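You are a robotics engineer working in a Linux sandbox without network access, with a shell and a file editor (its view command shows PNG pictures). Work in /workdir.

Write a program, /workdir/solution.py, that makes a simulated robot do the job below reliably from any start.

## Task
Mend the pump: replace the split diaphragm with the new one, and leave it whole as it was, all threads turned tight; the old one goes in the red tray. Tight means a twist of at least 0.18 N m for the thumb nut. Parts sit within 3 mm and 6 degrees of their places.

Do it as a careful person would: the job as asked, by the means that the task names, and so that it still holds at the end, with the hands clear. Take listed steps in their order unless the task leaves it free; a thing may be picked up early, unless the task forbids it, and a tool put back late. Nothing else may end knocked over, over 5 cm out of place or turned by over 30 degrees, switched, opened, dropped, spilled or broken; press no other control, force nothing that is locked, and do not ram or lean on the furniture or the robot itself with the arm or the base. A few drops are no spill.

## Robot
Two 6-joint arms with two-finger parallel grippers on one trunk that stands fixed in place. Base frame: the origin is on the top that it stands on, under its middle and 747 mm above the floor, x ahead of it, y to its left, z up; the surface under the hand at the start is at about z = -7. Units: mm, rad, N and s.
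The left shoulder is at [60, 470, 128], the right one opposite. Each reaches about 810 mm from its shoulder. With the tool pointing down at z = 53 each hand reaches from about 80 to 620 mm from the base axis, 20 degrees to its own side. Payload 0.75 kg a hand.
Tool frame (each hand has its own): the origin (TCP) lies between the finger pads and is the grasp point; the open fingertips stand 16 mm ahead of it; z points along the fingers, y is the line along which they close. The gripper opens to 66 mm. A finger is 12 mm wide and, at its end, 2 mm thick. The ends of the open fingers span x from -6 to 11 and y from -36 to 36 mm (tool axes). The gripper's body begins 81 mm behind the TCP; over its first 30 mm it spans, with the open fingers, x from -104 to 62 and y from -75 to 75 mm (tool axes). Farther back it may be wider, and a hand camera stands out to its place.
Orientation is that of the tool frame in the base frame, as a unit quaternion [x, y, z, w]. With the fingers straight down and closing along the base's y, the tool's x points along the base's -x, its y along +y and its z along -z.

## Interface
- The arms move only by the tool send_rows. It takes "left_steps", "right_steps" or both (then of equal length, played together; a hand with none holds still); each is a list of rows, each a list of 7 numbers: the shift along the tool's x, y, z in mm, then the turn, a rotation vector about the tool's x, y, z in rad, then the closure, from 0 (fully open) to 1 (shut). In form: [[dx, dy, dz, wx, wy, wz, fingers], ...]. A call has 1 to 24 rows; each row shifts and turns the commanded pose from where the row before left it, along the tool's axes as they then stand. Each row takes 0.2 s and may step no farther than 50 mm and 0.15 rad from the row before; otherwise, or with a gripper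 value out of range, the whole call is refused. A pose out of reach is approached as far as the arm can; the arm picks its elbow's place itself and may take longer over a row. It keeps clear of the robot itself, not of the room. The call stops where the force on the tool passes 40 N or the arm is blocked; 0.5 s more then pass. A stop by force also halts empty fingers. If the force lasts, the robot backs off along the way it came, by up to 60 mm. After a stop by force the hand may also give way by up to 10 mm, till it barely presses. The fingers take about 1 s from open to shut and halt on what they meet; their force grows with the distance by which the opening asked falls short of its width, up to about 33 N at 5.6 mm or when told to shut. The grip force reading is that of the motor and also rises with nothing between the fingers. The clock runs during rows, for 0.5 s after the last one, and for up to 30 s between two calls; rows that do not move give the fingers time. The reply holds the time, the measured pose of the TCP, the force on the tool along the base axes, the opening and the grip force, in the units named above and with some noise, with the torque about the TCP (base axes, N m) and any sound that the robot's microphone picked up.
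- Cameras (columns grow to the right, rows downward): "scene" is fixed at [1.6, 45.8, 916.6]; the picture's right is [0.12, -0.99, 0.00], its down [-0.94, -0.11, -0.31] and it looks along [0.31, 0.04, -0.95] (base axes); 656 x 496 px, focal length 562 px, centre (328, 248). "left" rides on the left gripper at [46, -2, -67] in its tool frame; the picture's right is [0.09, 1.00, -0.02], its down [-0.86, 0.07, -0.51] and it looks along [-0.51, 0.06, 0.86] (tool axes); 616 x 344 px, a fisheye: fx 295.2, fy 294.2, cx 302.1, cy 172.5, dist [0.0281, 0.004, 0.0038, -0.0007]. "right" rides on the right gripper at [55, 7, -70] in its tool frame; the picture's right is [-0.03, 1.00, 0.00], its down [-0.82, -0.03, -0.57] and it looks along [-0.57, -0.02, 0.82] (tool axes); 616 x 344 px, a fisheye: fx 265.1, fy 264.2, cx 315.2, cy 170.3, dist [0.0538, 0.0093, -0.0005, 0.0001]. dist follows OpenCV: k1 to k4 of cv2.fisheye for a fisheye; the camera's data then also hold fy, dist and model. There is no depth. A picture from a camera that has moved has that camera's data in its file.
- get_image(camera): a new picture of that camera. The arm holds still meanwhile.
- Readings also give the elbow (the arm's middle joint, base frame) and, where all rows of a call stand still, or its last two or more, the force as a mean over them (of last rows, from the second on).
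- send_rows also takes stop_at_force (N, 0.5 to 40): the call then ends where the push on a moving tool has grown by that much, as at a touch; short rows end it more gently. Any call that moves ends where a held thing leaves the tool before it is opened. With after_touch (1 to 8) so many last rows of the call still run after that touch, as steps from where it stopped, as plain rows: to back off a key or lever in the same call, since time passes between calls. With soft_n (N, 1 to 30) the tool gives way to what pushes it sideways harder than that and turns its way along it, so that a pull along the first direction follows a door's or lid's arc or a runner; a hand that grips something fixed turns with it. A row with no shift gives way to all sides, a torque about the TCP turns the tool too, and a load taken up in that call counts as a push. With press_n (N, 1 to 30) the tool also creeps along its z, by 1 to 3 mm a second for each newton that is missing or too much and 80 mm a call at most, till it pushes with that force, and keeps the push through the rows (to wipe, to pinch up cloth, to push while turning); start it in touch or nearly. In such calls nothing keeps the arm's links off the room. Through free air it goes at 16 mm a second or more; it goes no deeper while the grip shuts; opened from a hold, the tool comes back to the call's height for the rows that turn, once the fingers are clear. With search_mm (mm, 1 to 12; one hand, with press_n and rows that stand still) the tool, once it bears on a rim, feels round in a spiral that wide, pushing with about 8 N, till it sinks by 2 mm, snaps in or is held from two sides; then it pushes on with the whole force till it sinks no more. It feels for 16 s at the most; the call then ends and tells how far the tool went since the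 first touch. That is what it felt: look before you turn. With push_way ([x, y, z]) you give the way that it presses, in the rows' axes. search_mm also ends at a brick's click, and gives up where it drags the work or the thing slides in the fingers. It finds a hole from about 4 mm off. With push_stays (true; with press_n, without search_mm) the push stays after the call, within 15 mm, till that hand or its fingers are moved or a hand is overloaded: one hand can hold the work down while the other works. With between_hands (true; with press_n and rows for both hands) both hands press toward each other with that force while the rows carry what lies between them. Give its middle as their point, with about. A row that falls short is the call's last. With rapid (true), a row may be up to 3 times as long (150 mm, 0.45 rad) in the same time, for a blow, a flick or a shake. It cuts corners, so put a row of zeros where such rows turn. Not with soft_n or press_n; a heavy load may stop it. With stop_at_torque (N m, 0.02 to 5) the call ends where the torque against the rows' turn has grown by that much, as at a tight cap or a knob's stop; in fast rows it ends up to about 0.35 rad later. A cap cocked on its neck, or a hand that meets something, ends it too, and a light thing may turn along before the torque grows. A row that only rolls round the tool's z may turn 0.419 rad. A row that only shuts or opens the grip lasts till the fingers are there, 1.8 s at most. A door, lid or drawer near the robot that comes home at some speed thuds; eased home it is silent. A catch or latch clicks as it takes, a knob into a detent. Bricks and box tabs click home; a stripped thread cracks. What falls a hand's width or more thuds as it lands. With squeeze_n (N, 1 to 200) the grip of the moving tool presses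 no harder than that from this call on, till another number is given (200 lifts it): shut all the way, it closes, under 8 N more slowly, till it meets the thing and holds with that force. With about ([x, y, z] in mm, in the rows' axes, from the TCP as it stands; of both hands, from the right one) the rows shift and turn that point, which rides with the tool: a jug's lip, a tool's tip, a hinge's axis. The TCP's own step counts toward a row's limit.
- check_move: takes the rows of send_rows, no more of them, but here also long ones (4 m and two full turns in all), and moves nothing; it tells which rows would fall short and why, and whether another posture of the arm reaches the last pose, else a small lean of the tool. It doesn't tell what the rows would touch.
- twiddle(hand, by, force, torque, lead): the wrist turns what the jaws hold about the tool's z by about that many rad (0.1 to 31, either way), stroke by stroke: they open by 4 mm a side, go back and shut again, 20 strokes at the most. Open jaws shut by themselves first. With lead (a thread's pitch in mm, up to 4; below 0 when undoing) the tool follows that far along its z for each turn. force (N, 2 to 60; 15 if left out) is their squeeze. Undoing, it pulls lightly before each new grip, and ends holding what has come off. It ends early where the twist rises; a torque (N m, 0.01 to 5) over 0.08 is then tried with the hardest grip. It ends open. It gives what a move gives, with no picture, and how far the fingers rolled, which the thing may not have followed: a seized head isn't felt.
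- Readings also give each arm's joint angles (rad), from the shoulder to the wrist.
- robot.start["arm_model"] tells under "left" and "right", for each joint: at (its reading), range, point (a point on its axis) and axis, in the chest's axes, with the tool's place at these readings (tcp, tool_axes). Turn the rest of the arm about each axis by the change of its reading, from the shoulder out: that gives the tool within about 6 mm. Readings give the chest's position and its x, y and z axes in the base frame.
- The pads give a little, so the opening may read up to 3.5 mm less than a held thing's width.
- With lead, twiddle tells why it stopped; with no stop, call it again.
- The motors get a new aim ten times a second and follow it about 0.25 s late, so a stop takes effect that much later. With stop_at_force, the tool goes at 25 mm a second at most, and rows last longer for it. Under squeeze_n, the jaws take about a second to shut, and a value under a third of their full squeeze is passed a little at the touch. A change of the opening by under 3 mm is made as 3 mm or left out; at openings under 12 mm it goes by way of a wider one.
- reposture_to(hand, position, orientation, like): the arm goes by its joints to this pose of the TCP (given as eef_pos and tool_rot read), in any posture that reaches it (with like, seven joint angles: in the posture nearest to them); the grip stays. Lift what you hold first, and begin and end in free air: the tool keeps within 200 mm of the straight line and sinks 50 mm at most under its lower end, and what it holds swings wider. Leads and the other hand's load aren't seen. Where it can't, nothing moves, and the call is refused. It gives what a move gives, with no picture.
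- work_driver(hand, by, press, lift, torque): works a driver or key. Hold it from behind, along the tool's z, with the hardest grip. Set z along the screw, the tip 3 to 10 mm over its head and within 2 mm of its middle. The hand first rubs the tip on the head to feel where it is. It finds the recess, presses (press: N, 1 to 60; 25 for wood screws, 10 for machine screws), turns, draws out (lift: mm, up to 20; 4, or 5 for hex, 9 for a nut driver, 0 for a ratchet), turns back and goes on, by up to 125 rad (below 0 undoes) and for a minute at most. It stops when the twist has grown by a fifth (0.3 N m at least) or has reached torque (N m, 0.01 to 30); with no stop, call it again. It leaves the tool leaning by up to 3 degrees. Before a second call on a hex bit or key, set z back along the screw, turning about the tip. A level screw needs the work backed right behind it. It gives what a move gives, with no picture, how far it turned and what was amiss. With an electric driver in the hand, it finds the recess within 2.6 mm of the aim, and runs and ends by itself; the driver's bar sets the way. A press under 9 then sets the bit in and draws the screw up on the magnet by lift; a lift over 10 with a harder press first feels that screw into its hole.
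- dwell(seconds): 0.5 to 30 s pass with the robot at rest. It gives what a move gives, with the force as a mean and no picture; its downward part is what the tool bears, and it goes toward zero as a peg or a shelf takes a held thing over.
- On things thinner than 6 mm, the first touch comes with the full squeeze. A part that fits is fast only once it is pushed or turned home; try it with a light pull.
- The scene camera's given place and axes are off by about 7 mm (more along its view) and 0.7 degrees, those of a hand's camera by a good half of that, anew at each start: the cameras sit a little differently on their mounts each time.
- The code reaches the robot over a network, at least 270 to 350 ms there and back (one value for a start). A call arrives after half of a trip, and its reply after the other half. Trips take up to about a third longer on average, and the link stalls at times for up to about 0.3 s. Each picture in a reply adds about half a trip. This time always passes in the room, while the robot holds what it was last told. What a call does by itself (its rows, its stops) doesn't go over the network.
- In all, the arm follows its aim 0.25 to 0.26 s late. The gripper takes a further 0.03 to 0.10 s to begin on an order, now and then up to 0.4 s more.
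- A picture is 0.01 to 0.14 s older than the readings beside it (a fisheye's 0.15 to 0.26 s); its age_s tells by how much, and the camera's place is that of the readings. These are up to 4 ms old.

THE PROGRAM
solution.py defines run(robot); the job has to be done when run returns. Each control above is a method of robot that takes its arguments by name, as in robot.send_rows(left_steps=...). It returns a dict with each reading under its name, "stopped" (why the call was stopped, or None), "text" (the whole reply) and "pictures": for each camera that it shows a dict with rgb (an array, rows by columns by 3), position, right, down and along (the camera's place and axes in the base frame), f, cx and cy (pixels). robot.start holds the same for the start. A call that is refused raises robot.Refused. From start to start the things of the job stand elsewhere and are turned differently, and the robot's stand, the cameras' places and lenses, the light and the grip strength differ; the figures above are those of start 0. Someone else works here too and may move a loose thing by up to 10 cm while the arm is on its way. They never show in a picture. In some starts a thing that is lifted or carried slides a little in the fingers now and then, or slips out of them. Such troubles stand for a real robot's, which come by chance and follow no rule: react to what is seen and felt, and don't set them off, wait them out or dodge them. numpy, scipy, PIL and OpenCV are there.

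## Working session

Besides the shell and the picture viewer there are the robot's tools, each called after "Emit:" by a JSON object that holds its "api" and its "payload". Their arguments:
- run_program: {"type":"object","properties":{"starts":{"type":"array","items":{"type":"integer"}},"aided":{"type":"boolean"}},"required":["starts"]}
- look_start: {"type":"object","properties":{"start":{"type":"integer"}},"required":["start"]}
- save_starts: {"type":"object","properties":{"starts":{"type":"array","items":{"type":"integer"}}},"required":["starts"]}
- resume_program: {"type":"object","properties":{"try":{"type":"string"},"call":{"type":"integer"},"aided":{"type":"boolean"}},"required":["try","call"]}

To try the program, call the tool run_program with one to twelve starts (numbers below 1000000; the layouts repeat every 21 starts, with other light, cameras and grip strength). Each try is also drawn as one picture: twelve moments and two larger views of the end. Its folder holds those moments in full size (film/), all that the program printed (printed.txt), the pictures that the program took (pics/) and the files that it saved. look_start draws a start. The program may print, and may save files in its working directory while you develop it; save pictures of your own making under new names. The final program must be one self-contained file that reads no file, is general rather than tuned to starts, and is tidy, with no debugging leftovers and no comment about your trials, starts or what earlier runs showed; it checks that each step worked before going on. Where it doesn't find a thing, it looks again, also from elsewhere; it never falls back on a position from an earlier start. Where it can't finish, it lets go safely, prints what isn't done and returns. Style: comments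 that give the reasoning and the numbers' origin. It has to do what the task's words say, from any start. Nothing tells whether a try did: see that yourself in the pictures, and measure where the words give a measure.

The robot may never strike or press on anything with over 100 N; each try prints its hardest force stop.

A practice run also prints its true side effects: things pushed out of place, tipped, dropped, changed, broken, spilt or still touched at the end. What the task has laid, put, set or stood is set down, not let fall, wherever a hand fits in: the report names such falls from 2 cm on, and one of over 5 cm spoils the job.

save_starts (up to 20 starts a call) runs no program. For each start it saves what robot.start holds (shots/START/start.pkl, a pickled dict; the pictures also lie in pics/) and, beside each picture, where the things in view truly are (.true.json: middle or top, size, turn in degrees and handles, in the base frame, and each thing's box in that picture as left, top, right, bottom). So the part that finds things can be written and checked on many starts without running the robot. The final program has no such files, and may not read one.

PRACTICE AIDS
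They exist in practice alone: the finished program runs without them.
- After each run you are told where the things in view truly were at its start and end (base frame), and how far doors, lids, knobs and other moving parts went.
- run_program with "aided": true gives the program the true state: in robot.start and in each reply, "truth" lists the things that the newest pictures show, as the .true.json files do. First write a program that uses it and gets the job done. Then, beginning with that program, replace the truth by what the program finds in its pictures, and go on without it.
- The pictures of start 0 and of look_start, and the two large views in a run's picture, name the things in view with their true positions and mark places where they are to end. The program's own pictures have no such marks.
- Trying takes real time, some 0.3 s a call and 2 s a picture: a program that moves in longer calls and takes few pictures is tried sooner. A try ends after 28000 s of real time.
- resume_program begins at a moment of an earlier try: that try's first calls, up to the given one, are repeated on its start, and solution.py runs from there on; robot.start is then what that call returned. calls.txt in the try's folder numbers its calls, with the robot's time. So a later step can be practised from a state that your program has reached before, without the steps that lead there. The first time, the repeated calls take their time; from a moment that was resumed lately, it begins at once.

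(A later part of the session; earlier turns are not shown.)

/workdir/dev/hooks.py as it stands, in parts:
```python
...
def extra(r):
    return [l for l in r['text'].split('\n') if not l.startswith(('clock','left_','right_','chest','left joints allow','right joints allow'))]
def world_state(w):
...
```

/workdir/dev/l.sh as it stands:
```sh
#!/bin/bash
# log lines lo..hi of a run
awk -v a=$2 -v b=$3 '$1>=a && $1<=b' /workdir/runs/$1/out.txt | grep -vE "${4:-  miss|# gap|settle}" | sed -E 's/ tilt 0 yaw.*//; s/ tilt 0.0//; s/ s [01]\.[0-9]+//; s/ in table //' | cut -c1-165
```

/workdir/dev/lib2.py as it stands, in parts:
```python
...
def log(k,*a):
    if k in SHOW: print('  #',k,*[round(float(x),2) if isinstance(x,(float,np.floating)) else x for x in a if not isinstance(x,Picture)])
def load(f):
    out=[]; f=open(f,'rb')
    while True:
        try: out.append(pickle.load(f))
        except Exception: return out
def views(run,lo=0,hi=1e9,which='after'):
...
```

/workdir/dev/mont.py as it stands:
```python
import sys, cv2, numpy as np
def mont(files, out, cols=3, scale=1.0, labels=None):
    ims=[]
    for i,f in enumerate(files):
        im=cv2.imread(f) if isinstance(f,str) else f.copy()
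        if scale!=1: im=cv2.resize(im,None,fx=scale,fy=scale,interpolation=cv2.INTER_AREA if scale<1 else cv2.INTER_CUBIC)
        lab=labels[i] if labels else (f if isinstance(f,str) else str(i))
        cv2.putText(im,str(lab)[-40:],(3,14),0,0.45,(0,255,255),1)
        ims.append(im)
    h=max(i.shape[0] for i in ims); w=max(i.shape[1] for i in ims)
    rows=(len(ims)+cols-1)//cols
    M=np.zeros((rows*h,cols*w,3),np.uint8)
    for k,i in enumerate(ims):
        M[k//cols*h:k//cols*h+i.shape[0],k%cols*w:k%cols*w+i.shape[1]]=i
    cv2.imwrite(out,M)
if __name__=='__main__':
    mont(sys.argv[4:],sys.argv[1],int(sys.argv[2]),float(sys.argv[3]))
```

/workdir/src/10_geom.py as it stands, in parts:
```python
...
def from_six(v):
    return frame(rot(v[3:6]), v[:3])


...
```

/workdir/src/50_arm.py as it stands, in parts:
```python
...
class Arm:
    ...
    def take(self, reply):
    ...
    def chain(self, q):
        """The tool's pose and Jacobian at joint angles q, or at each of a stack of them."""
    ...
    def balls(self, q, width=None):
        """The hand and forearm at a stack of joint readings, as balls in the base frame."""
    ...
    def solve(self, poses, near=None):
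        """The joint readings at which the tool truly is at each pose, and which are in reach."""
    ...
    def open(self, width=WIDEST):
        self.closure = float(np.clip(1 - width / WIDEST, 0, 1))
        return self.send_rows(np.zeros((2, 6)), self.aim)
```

```bash
cd /workdir && sed -i "s/'left joints allow','right joints allow'/'left joints allow','right joints allow','stops so far'/" dev/hooks.py; sed -i "s/s\/ in table \/\/'/s\/ in table \/\/; s\/..stops so far.*\/\/'/" dev/l.sh; python3 dev/mont.py view/a.jpg 2 0.62 runs/042_start7/ov/{0317,0323,0329,0335}.jpg runs/042_start4/ov/{030[0-7],0313,0418,0423}.jpg; dev/l.sh 042_start4 280 308 | cut -c1-130;  dev/l.sh 042_start4 380 394 | cut -c1-130; dev/l.sh 042_start7 291 301 "miss" | cut -c1-110
```

```text
280 567.3s l open<set_down 2 [176.9 191.8  47.5] F [ 0.8  1.  -1.6] Mz -0.01 w 66.0  
281 569.6s l move<back_off 7 [176.2 191.6  92. ] F [ 2.  -4.  -1.1] Mz 0.01 w 66.0  
282    see cover 0.86 |u| 0.8 at [177.9 193.3  -2.6] yaw -134.3 | err [0.9 1.3 2.5]
282 ## STEP 7 look into the pump t 569.6 cpu 31
283 571.3s l open<look_inside 2 [176.3 191.6  92. ] F [ 2.6 -4.2 -1.5] Mz 0.01 w 66.0  
284 573.8s l go<views 8 [336.2  76.2 156.2] F [-5.4  8.6 -4.3] Mz -0.08 w 66.0  
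285    see pump 0.44 |u| 0.5 at [332.7  62.8  -2.8] yaw 97.9 | err [ -0.4 -14.4   1.7]
285    see keeper 0.67 |u| 1.0 at [340.8  17.2  41.6] yaw 98.9 in pump [-45.   0.  42.] | err [ 13.8 -94.8   0.7]
285    see lever 0.40 |u| 0.9 at [334.9  54.8  33.1] yaw 98.9 in pump [-9.  0. 34.] | err [  2.1 -22.5   1.4]
285    see pump 0.82 |u| 0.5 at [332.6  63.2  -2.8] yaw -81.9 | err [-2.3 -1.5  1.7]
285    see keeper 0.84 |u| 0.5 at [326.  110.3  41.6] yaw -81.9 in pump [-45.   0.  42.] | err [-1.  -1.7  0.7]
285    see lever 0.95 |u| 0.4 at [331.4  72.6  33.2] yaw -81.9 in pump [-9.  0. 34.] | err [-1.8 -2.   1.4]
285 ## STEP 8 take the keeper out t 573.8 cpu 31
285 # team keeper left 22.56 24.77 0.3 0.55 [ -9.5 -23.3  12.7]
285 # team keeper left 22.56 24.77 0.3 0.55 [ -9.5 -23.3  12.7]
286 589.1s l go<rest 24 [291.7 561.  230.3] F [6.8 2.  2.7] Mz -0.09 w 66.0  
287 590.7s l go<rest 4 [262.7 578.6 235.6] F [5.1 2.1 2.7] Mz 0.01 w 66.0  
288 592.5s r open<reach_for 2 [ 256.  -573.8  233.9] F [ 2.2 -0.7 -1.5] Mz -0.06 w 0.0  
289 597.7s r go<reach_for 22 [293.1  22.   77.3] F [-3.6 -5.1 -1.8] Mz 0.01 w 0.0  
290    see pump 0.92 |u| 0.3 at [332.5  63.3  -2.9] yaw -82.0 | err [-2.4 -1.5  1.7]
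291 600.3s r move<reach_for 6 [301.8  47.4  41.1] F [-1.9 -4.   1. ] Mz -0.01 w 0.0  
292    see pump 0.97 |u| 0.4 at [332.5  63.2  -2.9] yaw -81.9 | err [-2.4 -1.5  1.7]
293 602.9s r move<reach_for 6 [305.7  58.7  25.3] F [-3.8 -7.5 -0.1] Mz -0.01 w 0.0  
297 609.0s r move<hold_for 5 [305.3  60.   24.6] F [0.1 3.3 4.1] Mz 0.0 w 0.0  
298 610.8s r press<hold_for 5 [304.3  57.6  24.4] F [ 7.1 16.8 18.4] Mz 0.03 w 0.0  
299 612.4s l open<reach_for 2 [262.7 578.4 235.5] F [4.6 3.8 3.9] Mz -0.02 w 33.0  
300 616.6s l go<reach_for 17 [335.8 137.5 121.4] F [-5.5  6.2 -2.6] Mz 0.02 w 33.0  
301    see pump 0.67 |u| 0.9 at [333.5  62.7  -2.9] yaw -82.2 | err [-1.3 -2.   1.7]
301    see pump 0.70 |u| 0.3 at [333.6  62.7  -2.9] yaw -82.3 | err [-1.3 -2.   1.7]
302 622.1s l move<reach_for 6 [333.4 123.8  77.6] F [ 2.  -2.2  2.6] Mz -0.09 w 33.0  
303    see pump 0.83 |u| 1.9 at [333.2  62.4  -2.9] yaw -82.1 | err [-0.7 -1.3  1.6]
304 624.7s l move<reach_for 6 [330.2 116.9  57.3] F [ 0.6 -1.6  2.2] Mz -0.08 w 33.0  
308 635.0s l open<pinch 2 [327.8 116.2  59.2] F [-3.8  1.6  1.4] Mz 0.55 w 19.4  
380 776.5s l move<draw_clear 9 [325.1  80.6 112.5] F [ 0.6 -0.6 -4.5] Mz 0.0 w 5.1  
381    see old diaphragm 0.88 |u| 0.6 at [326.7  74.3  84. ] yaw 109.2 tilt 1.1 in left [-1.9  0.  29.2] | err [-1.1 -1.8  0.6] ti
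382 778.8s r press<back_off 5 [337.8   8.8  64.6] F [-0.8  0.  -1.2] Mz 0.13 w 0.0  
383 781.2s r move<back_off 8 [356.9 -15.9 118.7] F [-3.1 -2.1 -3.3] Mz -0.13 w 0.0  
383 ## STEP 11 put the old diaphragm in the tray t 781.2 cpu 52
384 783.2s r open<find 2 [357.5 -15.4 120.9] F [-0.7 -0.3 -1.3] Mz -0.14 w 66.0  
385 785.4s r go<views 6 [387.7 -92.2 161.9] F [9.3 9.  3.2] Mz 0.05 w 66.0  
386 # search 0.72 [ 380. -112.] -62.0
387 791.6s r go<rest 23 [ 260.2 -577.3  235.6] F [ 4.9 -1.3  0.6] Mz -0.03 w 66.0  
388 795.1s l go<set_down 13 [370.7 -91.9  80.5] F [-3.8  6.3 -3.8] Mz 0.06 w 5.1  
389    see old diaphragm 0.90 |u| 0.5 at [ 371.9 -101.    52.8] yaw 87.6 tilt 5.7 in left [-1.9  0.  29.3] | err [-5.7 -3.   1.3] 
390 798.6s l move<set_down 9 [373.7 -89.4  36.6] F [ 4.5 -6.3  2. ] Mz -0.01 w 5.1  
391 800.5s l sink<touch_down 5 [374.7 -89.7  33.9] F [-7.4 11.7 -1.2] Mz 0.02 w 5.1  
392 802.4s l sink<touch_down 5 [375.9 -90.2  29.6] F [-3.4  5.5  0.8] Mz -0.01 w 5.1  
393 804.2s l sink<touch_down 5 [378.6 -91.5  33.1] F [-5.7  9.6  1.2] Mz -0.04 w 5.1  
394 806.1s l press<set_down 5 [379.3 -94.4  45.9] F [-1.5  3.2  1.8] Mz -0.03 w 5.1  
291 623.9s r move<reach_for 6 [255.   31.5  55.6] F [-3.2 -9.1 -0.2] Mz 0.0 w 0.0  
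291 # gap [-2.3  1.2  0.9]
292 625.3s r settle<reach_for 3 [253.6  33.4  57.6] F [ 1.7  3.7 -1.7] Mz -0.11 w 0.0  
292 # gap [-0.7 -0.9 -1.1]
293 626.8s r settle<reach_for 3 [253.8  31.9  57. ] F [-0.2 -4.2 -3.9] Mz 0.07 w 0.0  
293 # gap [-1.   0.7 -0.5]
294 628.3s r settle<reach_for 3 [251.8  33.   56.7] F [-1.2 -0.3 -3.2] Mz -0.12 w 0.0  
294 # gap [ 1.2 -0.4 -0.3]
295 629.7s r settle<reach_for 3 [254.6  32.2  54.9] F [-3.1 -8.9 -0.7] Mz 0.04 w 0.0  
295 # gap [-1.7  0.5  1.6]
296 631.2s r settle<reach_for 3 [253.6  34.   57.1] F [ 4.   9.2 -2.3] Mz -0.09 w 0.0  
296 # gap [-0.8 -1.4 -0.6]
297 632.6s r settle<reach_for 3 [251.8  31.6  55.6] F [ 0.2  1.8 -2.9] Mz -0.09 w 0.0  
297 # gap [1.1 1.2 0.9]
298 634.0s r settle<reach_for 3 [251.5  32.6  56. ] F [ 0.6  1.8 -2.8] Mz -0.1 w 0.0  
298 # gap [1.4 0.1 0.5]
299 635.5s r settle<reach_for 3 [252.5  32.8  56.5] F [-0.1 -0.6 -3.2] Mz -0.01 w 0.0  
300 637.3s r move<hold_for 5 [253.4  34.1  54.3] F [-0.8 -0.6  3.7] Mz -0.03 w 0.0  
301 639.4s r press<hold_for 5 [254.5  32.1  53.4] F [ 0.2 -1.9 -1.1] Mz 0.12 w 0.0 stopped in row 5 (right han
301 # FAILED the right arm was stopped: stopped in row 5 (right hand): the force on the tool passed its limit 
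```

View /workdir/view/a.jpg

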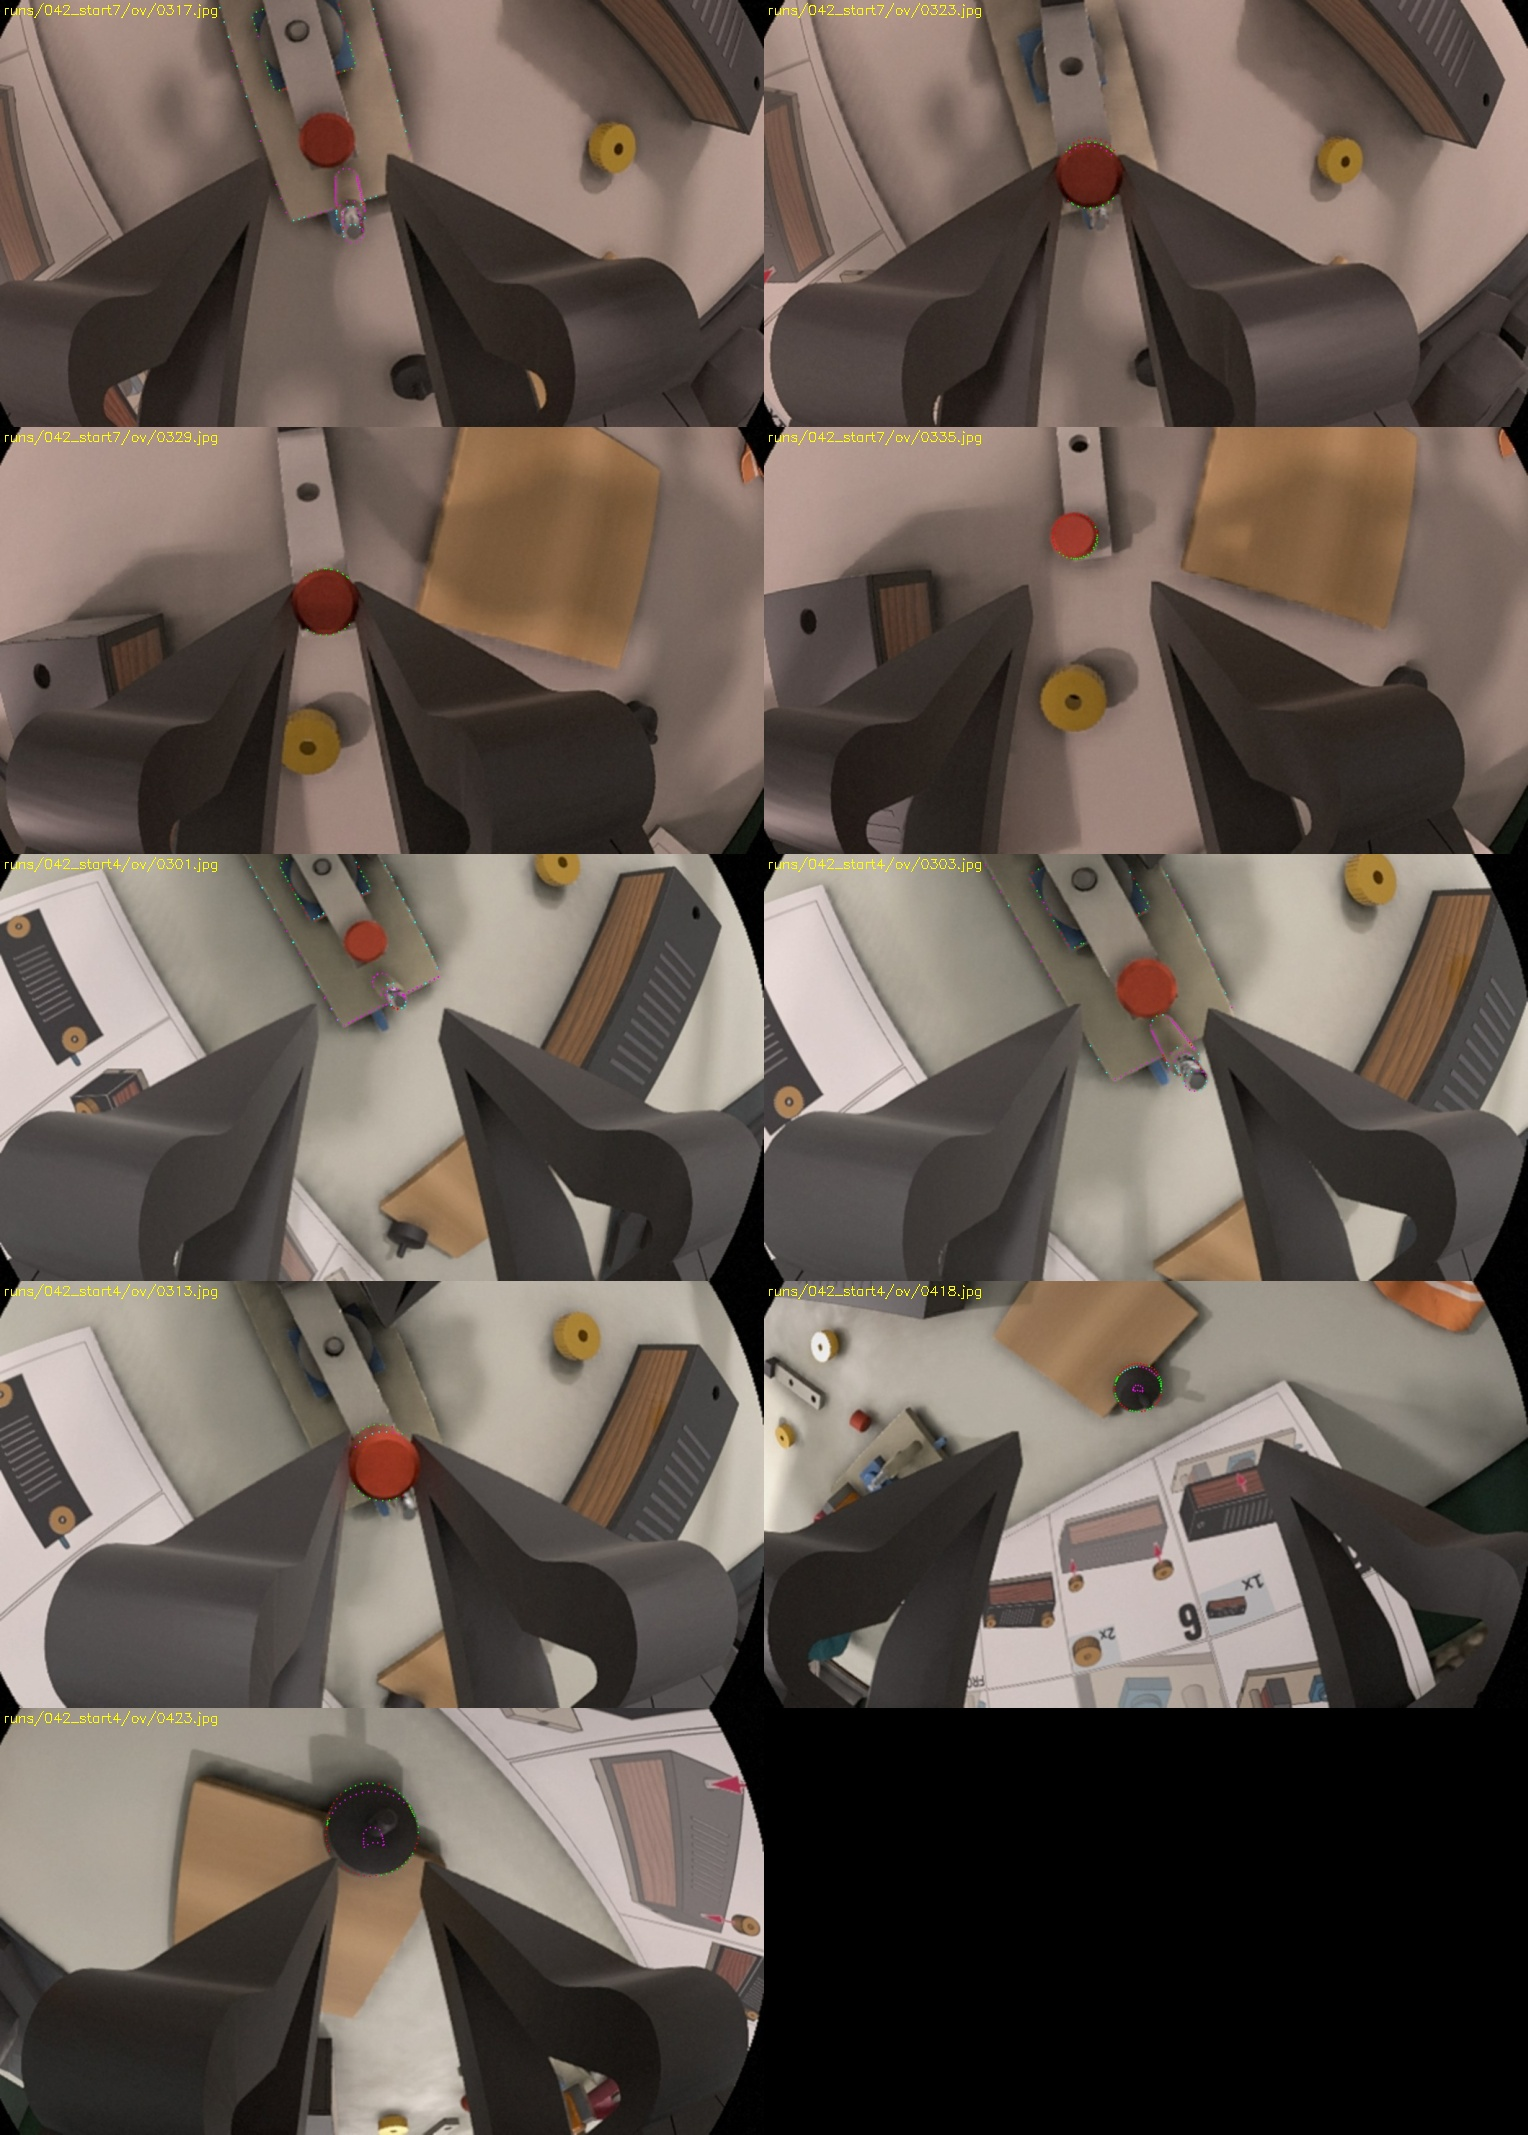

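```bash
cd /workdir && dev/l.sh 042_start4 314 319 XXX | cut -c1-190; dev/l.sh 042_start4 388 395 XXX | grep miss | cut -c1-190; cd dev; python3 - <<'E'
from lib2 import *
V=views('042_start4',313,313); w=V[313].w; L=load('../runs/042_start4/log.pkl')
R={r['n']:(kw,r) for n,kw,r in L if n=='send_rows'}
l,r=w.arms['left'],w.arms['right']
r.take(R[315][1]); l.take(R[315][1]); rb=r.balls(r.q)[0]; print('r q',r.q)
T=l.chain(l.aim)[0]; q=l.q
w.x[w.where['left joints']]*=1
err=w['left joints'].copy()
for i,row in enumerate(R[317][0]['left_steps'][:21]):
    T=T@from_six(np.array(row[:6])); w.x[w.where['left joints']]=0; q=l.solve(T,q)[0][0]; w.x[w.where['left joints']]=err
    lb=l.balls(q)[0]; D=cdist(lb[:,:3],rb[:,:3])-lb[:,3:]-rb[:,3]; a,b=np.unravel_index(D.argmin(),D.shape); print(i,T[:3,3],q,round(D.min(),1),a,b)
l.take(R[317][1]); r.take(R[317][1]); print(l.q,r.q)
lb=l.balls(l.q)[0]; rb=r.balls(r.q)[0]; D=cdist(lb[:,:3],rb[:,:3])-lb[:,3:]-rb[:,3]; a,b=np.unravel_index(D.argmin(),D.shape); print(D.min(),a,b)
E
```

```text
314 646.8s r press<back_off 5 [301.2  56.   24.7] F [2.1 3.4 2.3] Mz 0.0 w 0.0  
315 649.2s r move<back_off 8 [287.6  27.2  77. ] F [ 0.1  1.7 -2.7] Mz -0.02 w 0.0  
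315       miss [-1.2 -1.   0.6] dq [ 1.  -4.   3.3  0.4  3.5  1.9] bias [  1.3  -0.1   1.8  28.7  -8.8 -17.1] q [1.11, 0.41, 1.61, 0.09, 0.58, 2.57]
317 654.9s l go<set_down 24 [244.2 120.8  97.4] F [ 3.1 -1.6 -0.6] Mz 0.37 w 15.6 stopped in row 20 (left hand): the arm was blocked (hand on the other arm); the com
317 # FAILED the left arm was stopped: stopped in row 20 (left hand): the arm was blocked (hand on the other arm); the commanded pose is now the measured one
318 656.5s r open<free_hands 2 [244.   41.1  72.7] F [-2.6  1.9  0.1] Mz -0.01 w 16.0  
319 659.0s r move<back_off 8 [239.   11.3 130.9] F [2.4 8.3 1.3] Mz 0.01 w 16.0  
319       miss [ 4.4 -2.   5.9] dq [ -8.2 -11.8   0.1  -5.    1.   14.8] bias [ 4.9 17.1 -0.1  3.  -0.6 -8.9] q [1.19, 0.24, 1.67, 0.09, 0.69, 2.51]
388       miss [-0.9 -2.9 15.9] dq [  3.8 -19.1 -11.2  -1.    6.5   0.6] bias [-2.3 21.5  6.7  0.6 -3.9 -0.3] q [1.04, 0.93, 0.63, 0.08, 1.24, 2.47]
390       miss [ 2.  -0.3  4.1] dq [ -1.5  12.6 -38.3  -3.8  23.4  -0.1] bias [ -1.4  13.9  26.7   2.9 -17.9  -0.3] q [1.03, 1.1, 0.43, 0.07, 1.37, 2.5]
391       miss [ 1.5 -0.9  1.8] dq [ -0.1  17.5 -40.5  -4.1  20.6  -0. ] bias [ -1.4  13.9  26.7   2.9 -17.9  -0.3] q [1.03, 1.12, 0.39, 0.07, 1.39, 2.5]
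392       miss [ 1.6 -1.   0.3] dq [ -0.4  11.  -22.1  -3.1   5.6   0. ] bias [ -1.4  13.9  26.7   2.9 -17.9  -0.3] q [1.03, 1.14, 0.37, 0.06, 1.39, 2.5]
393       miss [ 3.1 -1.9  7.9] dq [ -2.7  18.3 -60.6   0.1  26.9  -0. ] bias [ -1.4  13.9  26.7   2.9 -17.9  -0.3] q [1.03, 1.17, 0.3, 0.06, 1.42, 2.5]
r q [1.11 0.41 1.61 0.09 0.58 2.57]
0 [321.81 111.9  110.08] [0.85 0.26 1.65 0.23 1.12 1.79] 43.9 20 20
1 [313.99 109.32 108.25] [0.87 0.26 1.64 0.21 1.14 1.72] 34.6 20 20
2 [306.18 107.67 107.63] [0.89 0.26 1.64 0.2  1.15 1.66] 28.7 20 20
3 [298.37 106.03 107.01] [0.91 0.26 1.64 0.19 1.17 1.59] 24.9 20 20
4 [290.59 104.7  106.39] [0.93 0.26 1.64 0.18 1.18 1.53] 24.1 20 20
5 [282.82 103.37 105.77] [0.95 0.27 1.64 0.17 1.2  1.46] 19.9 19 20
6 [275.11 102.34 105.14] [0.97 0.27 1.64 0.16 1.21 1.4 ] 12.0 27 20
7 [267.39 101.32 104.51] [0.99 0.27 1.64 0.15 1.23 1.33] 1.0 27 20
8 [258.64 102.4  101.94] [1.01 0.27 1.65 0.14 1.24 1.27] -8.8 27 20
9 [249.89 103.49  99.36] [1.04 0.27 1.66 0.13 1.25 1.2 ] -12.0 27 20
10 [242.39 103.12  98.76] [1.06 0.27 1.66 0.11 1.27 1.14] -16.5 21 20
11 [234.89 102.75  98.17] [1.08 0.27 1.66 0.1  1.28 1.07] -12.7 21 20
12 [227.48 102.67  97.56] [1.1  0.27 1.66 0.09 1.29 1.01] -2.7 21 20
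13 [220.07 102.6   96.96] [1.12 0.27 1.66 0.08 1.3  0.94] 9.5 21 20
14 [212.76 102.8   96.34] [1.14 0.27 1.66 0.07 1.32 0.88] 16.1 21 28
15 [205.45 103.01  95.73] [1.16 0.27 1.66 0.06 1.33 0.82] 12.7 35 20
16 [198.25 103.5   95.11] [1.19 0.27 1.66 0.05 1.34 0.75] 2.2 36 20
17 [191.06 103.98  94.49] [1.21 0.28 1.67 0.04 1.35 0.69] -10.6 36 20
18 [183.98 104.73  93.86] [1.23 0.28 1.67 0.03 1.36 0.62] -21.0 36 20
19 [176.9  105.49  93.23] [1.25 0.28 1.67 0.02 1.37 0.56] -23.9 36 20
20 [169.96 106.51  92.59] [1.27 0.28 1.67 0.01 1.39 0.5 ] -16.3 36 20
[1.07 0.28 1.65 0.01 1.33 0.81] [1.2  0.41 1.62 0.09 0.59 2.49]
-17.96144439140613 27 20
```

```bash
cd /workdir && cat dev/dry.py dev/dryall.sh dev/fake.py; python3 -c "
import pickle; s=pickle.load(open('shots/0/start.pkl','rb')); print(s['arm_model']['left']['range'])"
```

```text
# kinematic dry run: perfect arm, perfect vision
from lib2 import *
import lib2
class R:
    class Refused(Exception): pass
def setup(k,shift=None):
    d=sorted(glob.glob(f'/workdir/runs/03[12]_start{k}'))[-1]; L=load(d+'/log.pkl'); r=R(); r.start=L[0][2]
    for x in (r.start,L[-1][2]):
        for p in x['pictures'].values(): p['rgb']=cv2.imdecode(p['rgb'],1)
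    job=Job(r); job.look_inside=lambda:0
    def ov():
        p=Picture(L[-1][2],'scene'); p.joints={k:np.array(L[-1][2][k+'_joint angles'] if k+'_joint angles' in L[-1][2] else L[-2][2][k+'_joint angles'])[JOINTS] for k in ('left','right')}; return p
    job.overview=ov
    T={t['name']:t for x in L for t in x[2].get('truth') or [] if 'centre' in t}
    if 'pump cover' in T: job.world.x[job.world.where['size']]=T['pump cover']['size'][0]/160
    return job
STAT={'rows':0,'pics':0}
def setq(a,q): a.q=a.aim=np.array(q); a.read=a.chain(a.q)[0]
def play(a,path,learn=0): STAT['rows']+=len(path)+6; setq(a,path[-1])
def look(a):
    STAT['pics']+=1
def opn(a,width=WIDEST):
    a.closure=1-width/WIDEST; a.width=width
def pinch(a,name): a.closure=1; a.width=PARTS[name].across*a.world.size
def roll(a,angle,speed=0,**o):
    setq(a,a.q+angle*a.rolling); a.twist=.4; STAT['n']=STAT.get('n',0)+abs(angle)*bool(o); st=STAT['n']>30
    assert abs(a.q[5])<a.limits[5,1],'roll limit'
    if st: STAT['n']=0
    return {'stopped':st}
def press(a,f): a.pressing=f>0; a.heard+='snap'*(f>17)
for n,f in dict(play=play,look=look,open=opn,pinch=pinch,roll=roll,press=press,touch_down=lambda a,m:True).items(): setattr(Hand,n,f)
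World.see=lambda *a:1.0; World.see_fingers=lambda *a:True; World.recognise=lambda *a,**k:True
def go(k,seed=0):
    job=setup(k); t=time.time(); out=[]; STAT.update(rows=0,pics=0)
    def lg(kind,*a):
        if kind=='team' and sys._getframe(2).f_code.co_name=='hold_for': out.append(f"{a[0][:1]}:{a[1][0]}{a[3]:.0f}/{a[2]:.0f}")
        if kind=='move pump': out.append(f'MOVE{a[0].round()}{a[1]:.0f}')
    lib2.log=lg
    for i,(title,step) in enumerate(job.steps()):
        try: step()
        except Failed as e:
            import traceback; out.append(f"FAIL {title}: {e} "+'<'.join(f.name for f in traceback.extract_tb(e.__traceback__)[:0:-1])); break
        if i==0:
            if seed:
                g=np.random.default_rng(seed*100+k); w=job.world; P=w.pose('pump')
                while 1:
                    a=g.uniform(0,6.3); w.lay('pump',at(*g.uniform(40,100)*np.array([np.cos(a),np.sin(a)]))@P@at(yaw=g.uniform(-.5,.5)),1)
                    if w.distance(carry(w.pose('pump'),[[x,0,10] for x in range(-60,61,20)]),['tray','leaflet','stand','new diaphragm']).min()>45: break
            P=job.world.pose('pump'); out.append(f"{P[:2,3].round()} {np.degrees(heading(P)):.0f}")
    print(k,*out,STAT['rows']//5,STAT['pics'],'%.0fs'%(time.time()-t),flush=True); return job
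if __name__=='__main__':
    for k in eval(sys.argv[1]): go(k,int(sys.argv[2]) if len(sys.argv)>2 else 0)
cd /workdir/dev; export OMP_NUM_THREADS=1 OPENBLAS_NUM_THREADS=1; (timeout 570 python3 dry.py "list($1)[::2]" $2 > /tmp/d0 2>&1 & timeout 570 python3 dry.py "list($1)[1::2]" $2 > /tmp/d1 2>&1; wait); cat /tmp/d0 /tmp/d1
from lib2 import *
import json
class Fake:
    def __init__(s,k): s.start=pickle.load(open(f'/workdir/shots/{k}/start.pkl','rb'))
def truth(k):
    T={}
    for g in glob.glob(f'/workdir/shots/{k}/pics/*.true.json'):
        d=json.load(open(g)); d=d if isinstance(d,list) else d.get('things',d)
        for t in d:
            if 'centre' in t: T.setdefault(t['name'],t)
    return T
def fake(k):
    r=Fake(k); w=World(); return w,Arm(r,w,'left'),Arm(r,w,'right')
def rested(k):
    d=sorted(glob.glob(f'/workdir/runs/03[12]_start{k}/log.pkl'))[-1]; L=load(d)
    r=Fake.__new__(Fake); r.start=L[0][2]; w=World(); A=Arm(r,w,'left'),Arm(r,w,'right')
    last=[x for n,kw,x in L if n=='send_rows'][-1]
    for a in A: a.take(last)
    p=Picture(L[-1][2]['pictures']['scene']); p.name='scene'; p.fits=[]; T={}
    for n,kw,x in L:
        for t in x.get('truth') or []:
            if 'centre' in t: T.setdefault(t['name'],t)
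    w.add('stand',STAND,'table',np.eye(4),False)
    return w,*A,p,T
[[-3.05433, 3.05433], [-1.81514, 1.22173], [0.0, 0.0], [0.03491, 3.10669], [-3.05433, 3.05433], [-1.8326, 2.19911], [-3.05433, 3.05433]]
```

```bash
cd /workdir && for d in runs/037_start{0,9,17} runs/042_start{22,4,5,8}; do echo $d; awk '/## STEP (8|10) /{p=1} /## STEP (9|11) /{p=0} p' $d/out.txt | grep -E "team|<lift|pinch|hold_for 5|heard" | grep -v "move<hold" | uniq -w 20 | sed -E 's/[0-9.]+s //; s/..stops so.*//' | cut -c1-120; done
```

```text
runs/037_start0
266 # team keeper left 20.17 31.08 0.3 0.55 [24.4  0.  44.8]
281 r press<hold_for 5 [234.4   2.9  55.8] F [ 6.9  9.8 21.4] Mz 0.14 w 0.0  
290 l open<pinch 2 [200.3  74.5  51.4] F [-1.9  8.2 -0.3] Mz -0.07 w 13.8  
291 l move<lift 7 [200.7  72.5  66.9] F [ 0.5 -4.8 -2.1] Mz -0.01 w 13.8  ['heard: pop']
330 # team old diaphragm left 16.12 33.74 0.55 0.55 [41.3  0.  45.9]
344 r press<hold_for 5 [242.7 -15.4  56.9] F [ 3.3 -0.7 28.8] Mz 0.25 w 0.0  
354 l open<pinch 2 [211.   45.   30.9] F [ 0.1  0.2 -0.3] Mz -0.14 w 25.9  
355 l move<lift 7 [212.3  43.1  46.8] F [ 2.5 -8.6 -1.1] Mz 0.17 w 25.9  ['heard: pop']
runs/037_start9
271 # team keeper left 18.79 32.95 0.3 0.55 [27.7  0.  50.9]
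283 r press<hold_for 5 [168.2  37.3  62.3] F [ 2.7 12.1 14.5] Mz 0.0 w 0.0  ['heard: pop']
292 l open<pinch 2 [145.  123.6  61. ] F [-1.  -2.8  0. ] Mz -0.14 w 16.5  
293 l move<lift 7 [143.9 123.2  66.3] F [  2.3 -13.8 -15. ] Mz -0.1 w 15.8  
294 l move<lift 8 [143.3 123.   74.3] F [  1.8 -13.2 -15.2] Mz -0.17 w 15.8  ['heard: pop']
295 l move<draw_clear 6 [142.  125.  103.4] F [-0.2  1.4 -4.1] Mz 0.04 w 15.7  ['heard: snap']
333 # team old diaphragm left 16.68 20.76 0.3 0.55 [46.9 -0.  52.2]
347 r press<hold_for 5 [169.6  16.6  65.9] F [ 4.8  7.6 23.8] Mz 0.25 w 0.0  
356 l open<pinch 2 [148.1  82.5  39.4] F [-0.2 -4.1  0.5] Mz 0.04 w 29.8  
357 l move<lift 7 [147.8  83.3  53.6] F [ 0.1  0.7 -2.2] Mz 0.0 w 29.8  ['heard: pop']
runs/037_start17
263 # team keeper left 22.9 27.1 0.3 0.55 [-9.4 22.9 12.5]
274 r press<hold_for 5 [244.5  63.2  24.9] F [ 2.9  4.6 17.8] Mz -0.07 w 0.0  
284 l open<pinch 2 [200.2 105.9  58.1] F [ 2.2 -5.4 -0.3] Mz 0.03 w 15.6  
285 l move<lift 7 [201.1 104.4  72.6] F [ 2.5 -4.1 -3.6] Mz 0.03 w 15.6  ['heard: pop']
321 # team old diaphragm left 12.26 16.14 0.3 0.55 [45.8 -0.  50.8]
332 r press<hold_for 5 [237.7  10.   64.4] F [ 2.8  0.9 22.8] Mz 0.14 w 0.0  
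341 l open<pinch 2 [209.   70.8  38. ] F [ 1.4 -6.   0.3] Mz 0.02 w 28.9  
342 l move<lift 7 [209.   72.4  51.8] F [-0.1  3.7 -4. ] Mz 0.01 w 28.9  ['heard: pop']
runs/042_start22
296 # team keeper left 19.7 22.37 0.3 0.55 [ 3.9  0.  41.3]
308 r press<hold_for 5 [218.   73.4  53.1] F [ 6.3  9.9 23.3] Mz 0.16 w 0.0  
317 l open<pinch 2 [159.7  97.7  56.7] F [-1.6 -0.5  3.5] Mz 0.09 w 14.6  
318 l move<lift 7 [159.8  98.   68.6] F [-0.3 -4.4 -2.2] Mz 0.07 w 14.6  ['heard: pop']
358 # team old diaphragm left 18.76 26.82 0.3 0.8 [43.2  0.  48. ]
367 r press<hold_for 5 [244.4  54.3  59.5] F [ 4.2  7.9 23.2] Mz 0.03 w 0.0  
376 l open<pinch 2 [197.   90.6  46.8] F [-3.1  8.2  2.1] Mz -0.02 w 4.6  
377 l move<lift 7 [197.6  89.9  59.7] F [ 2.3 -4.1 -3.7] Mz 0.02 w 4.6  ['heard: pop']
runs/042_start4
285 # team keeper left 22.56 24.77 0.3 0.55 [ -9.5 -23.3  12.7]
298 r press<hold_for 5 [304.3  57.6  24.4] F [ 7.1 16.8 18.4] Mz 0.03 w 0.0  
308 l open<pinch 2 [327.8 116.2  59.2] F [-3.8  1.6  1.4] Mz 0.55 w 19.4  
309 l move<lift 7 [327.8 115.8  61.8] F [  1.6  -5.9 -19.2] Mz 0.78 w 18.0  ['heard: pop']
310 l move<lift 9 [327.2 115.5  65.2] F [  1.8  -8.9 -25.3] Mz 0.78 w 17.7  
311 l move<lift 11 [328.5 114.9  88.8] F [ 4.3 -4.5 -0.9] Mz 0.02 w 15.6  
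357 # team old diaphragm left 20.21 24.18 0.3 0.55 [46.5  0.  51.7]
369 r press<hold_for 5 [337.7   8.9  64.1] F [ 8.2  8.4 21.4] Mz 0.13 w 0.0  
378 l open<pinch 2 [326.9  78.7  48.7] F [-1.3  1.2 -0.3] Mz 0.05 w 5.1  
379 l move<lift 7 [325.9  80.2  61.8] F [ 1.4 -2.8 -2.7] Mz 0.0 w 5.1  ['heard: pop',
runs/042_start5
308 # team keeper left 20.27 25.59 0.3 0.55 [24.2 -0.  44.5]
325 r press<hold_for 5 [344.2  77.4  57.4] F [12.6 15.5 22.9] Mz 0.09 w 0.0  ['heard: pop']
333 l open<pinch 2 [329.7 156.1  54.2] F [-1.1  0.4 -0.1] Mz 0.07 w 14.1  
334 l move<lift 7 [329.2 155.3  68.2] F [-1.2  1.9 -4.8] Mz 0.03 w 13.7  
374 # team old diaphragm left 19.11 25.12 0.3 0.8 [41.  -0.  45.6]
392 r press<hold_for 5 [332.3  56.   58.2] F [ 1.5  4.2 25.3] Mz 0.23 w 0.0  
401 l open<pinch 2 [340.  121.5  45.6] F [ 5.8 -4.1  0.2] Mz -0.12 w 4.2  
402 l move<lift 7 [339.8 120.7  59.2] F [ 8.5 -7.8 -1.4] Mz -0.05 w 4.2  ['heard: pop']
runs/042_start8
292 # team keeper left 20.26 28.37 0.3 0.55 [24.2 -0.  44.5]
304 r press<hold_for 5 [170.8 101.2  50.8] F [ 2.5 13.8 19.3] Mz 0.1 w 0.0  ['heard: pop']
313 l open<pinch 2 [239.2 139.7  49.3] F [-0.5 -1.9  0.7] Mz 0.01 w 14.3  
314 l move<lift 7 [237.9 140.1  63. ] F [-1.7  1.1 -3.9] Mz 0.07 w 13.6  
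353 # team old diaphragm right 19.44 24.12 0.55 0.55 [-31.7 -14.   11.2]
364 l press<hold_for 5 [218.5 158.3  18.2] F [ 1.7  1.  28.5] Mz -0.18 w 0.0  
380 r open<pinch 2 [199.5 119.6  42.3] F [0.7 1.8 9.7] Mz -0.01 w 4.0  
381 r move<lift 7 [198.8 117.2  45.7] F [ 1.6  7.5 -4.1] Mz 0.04 w 4.0  ['heard: pop']
382 r move<lift 9 [198.6 116.9  57.2] F [ 0.9  6.3 -2.3] Mz 0.03 w 4.0  
```

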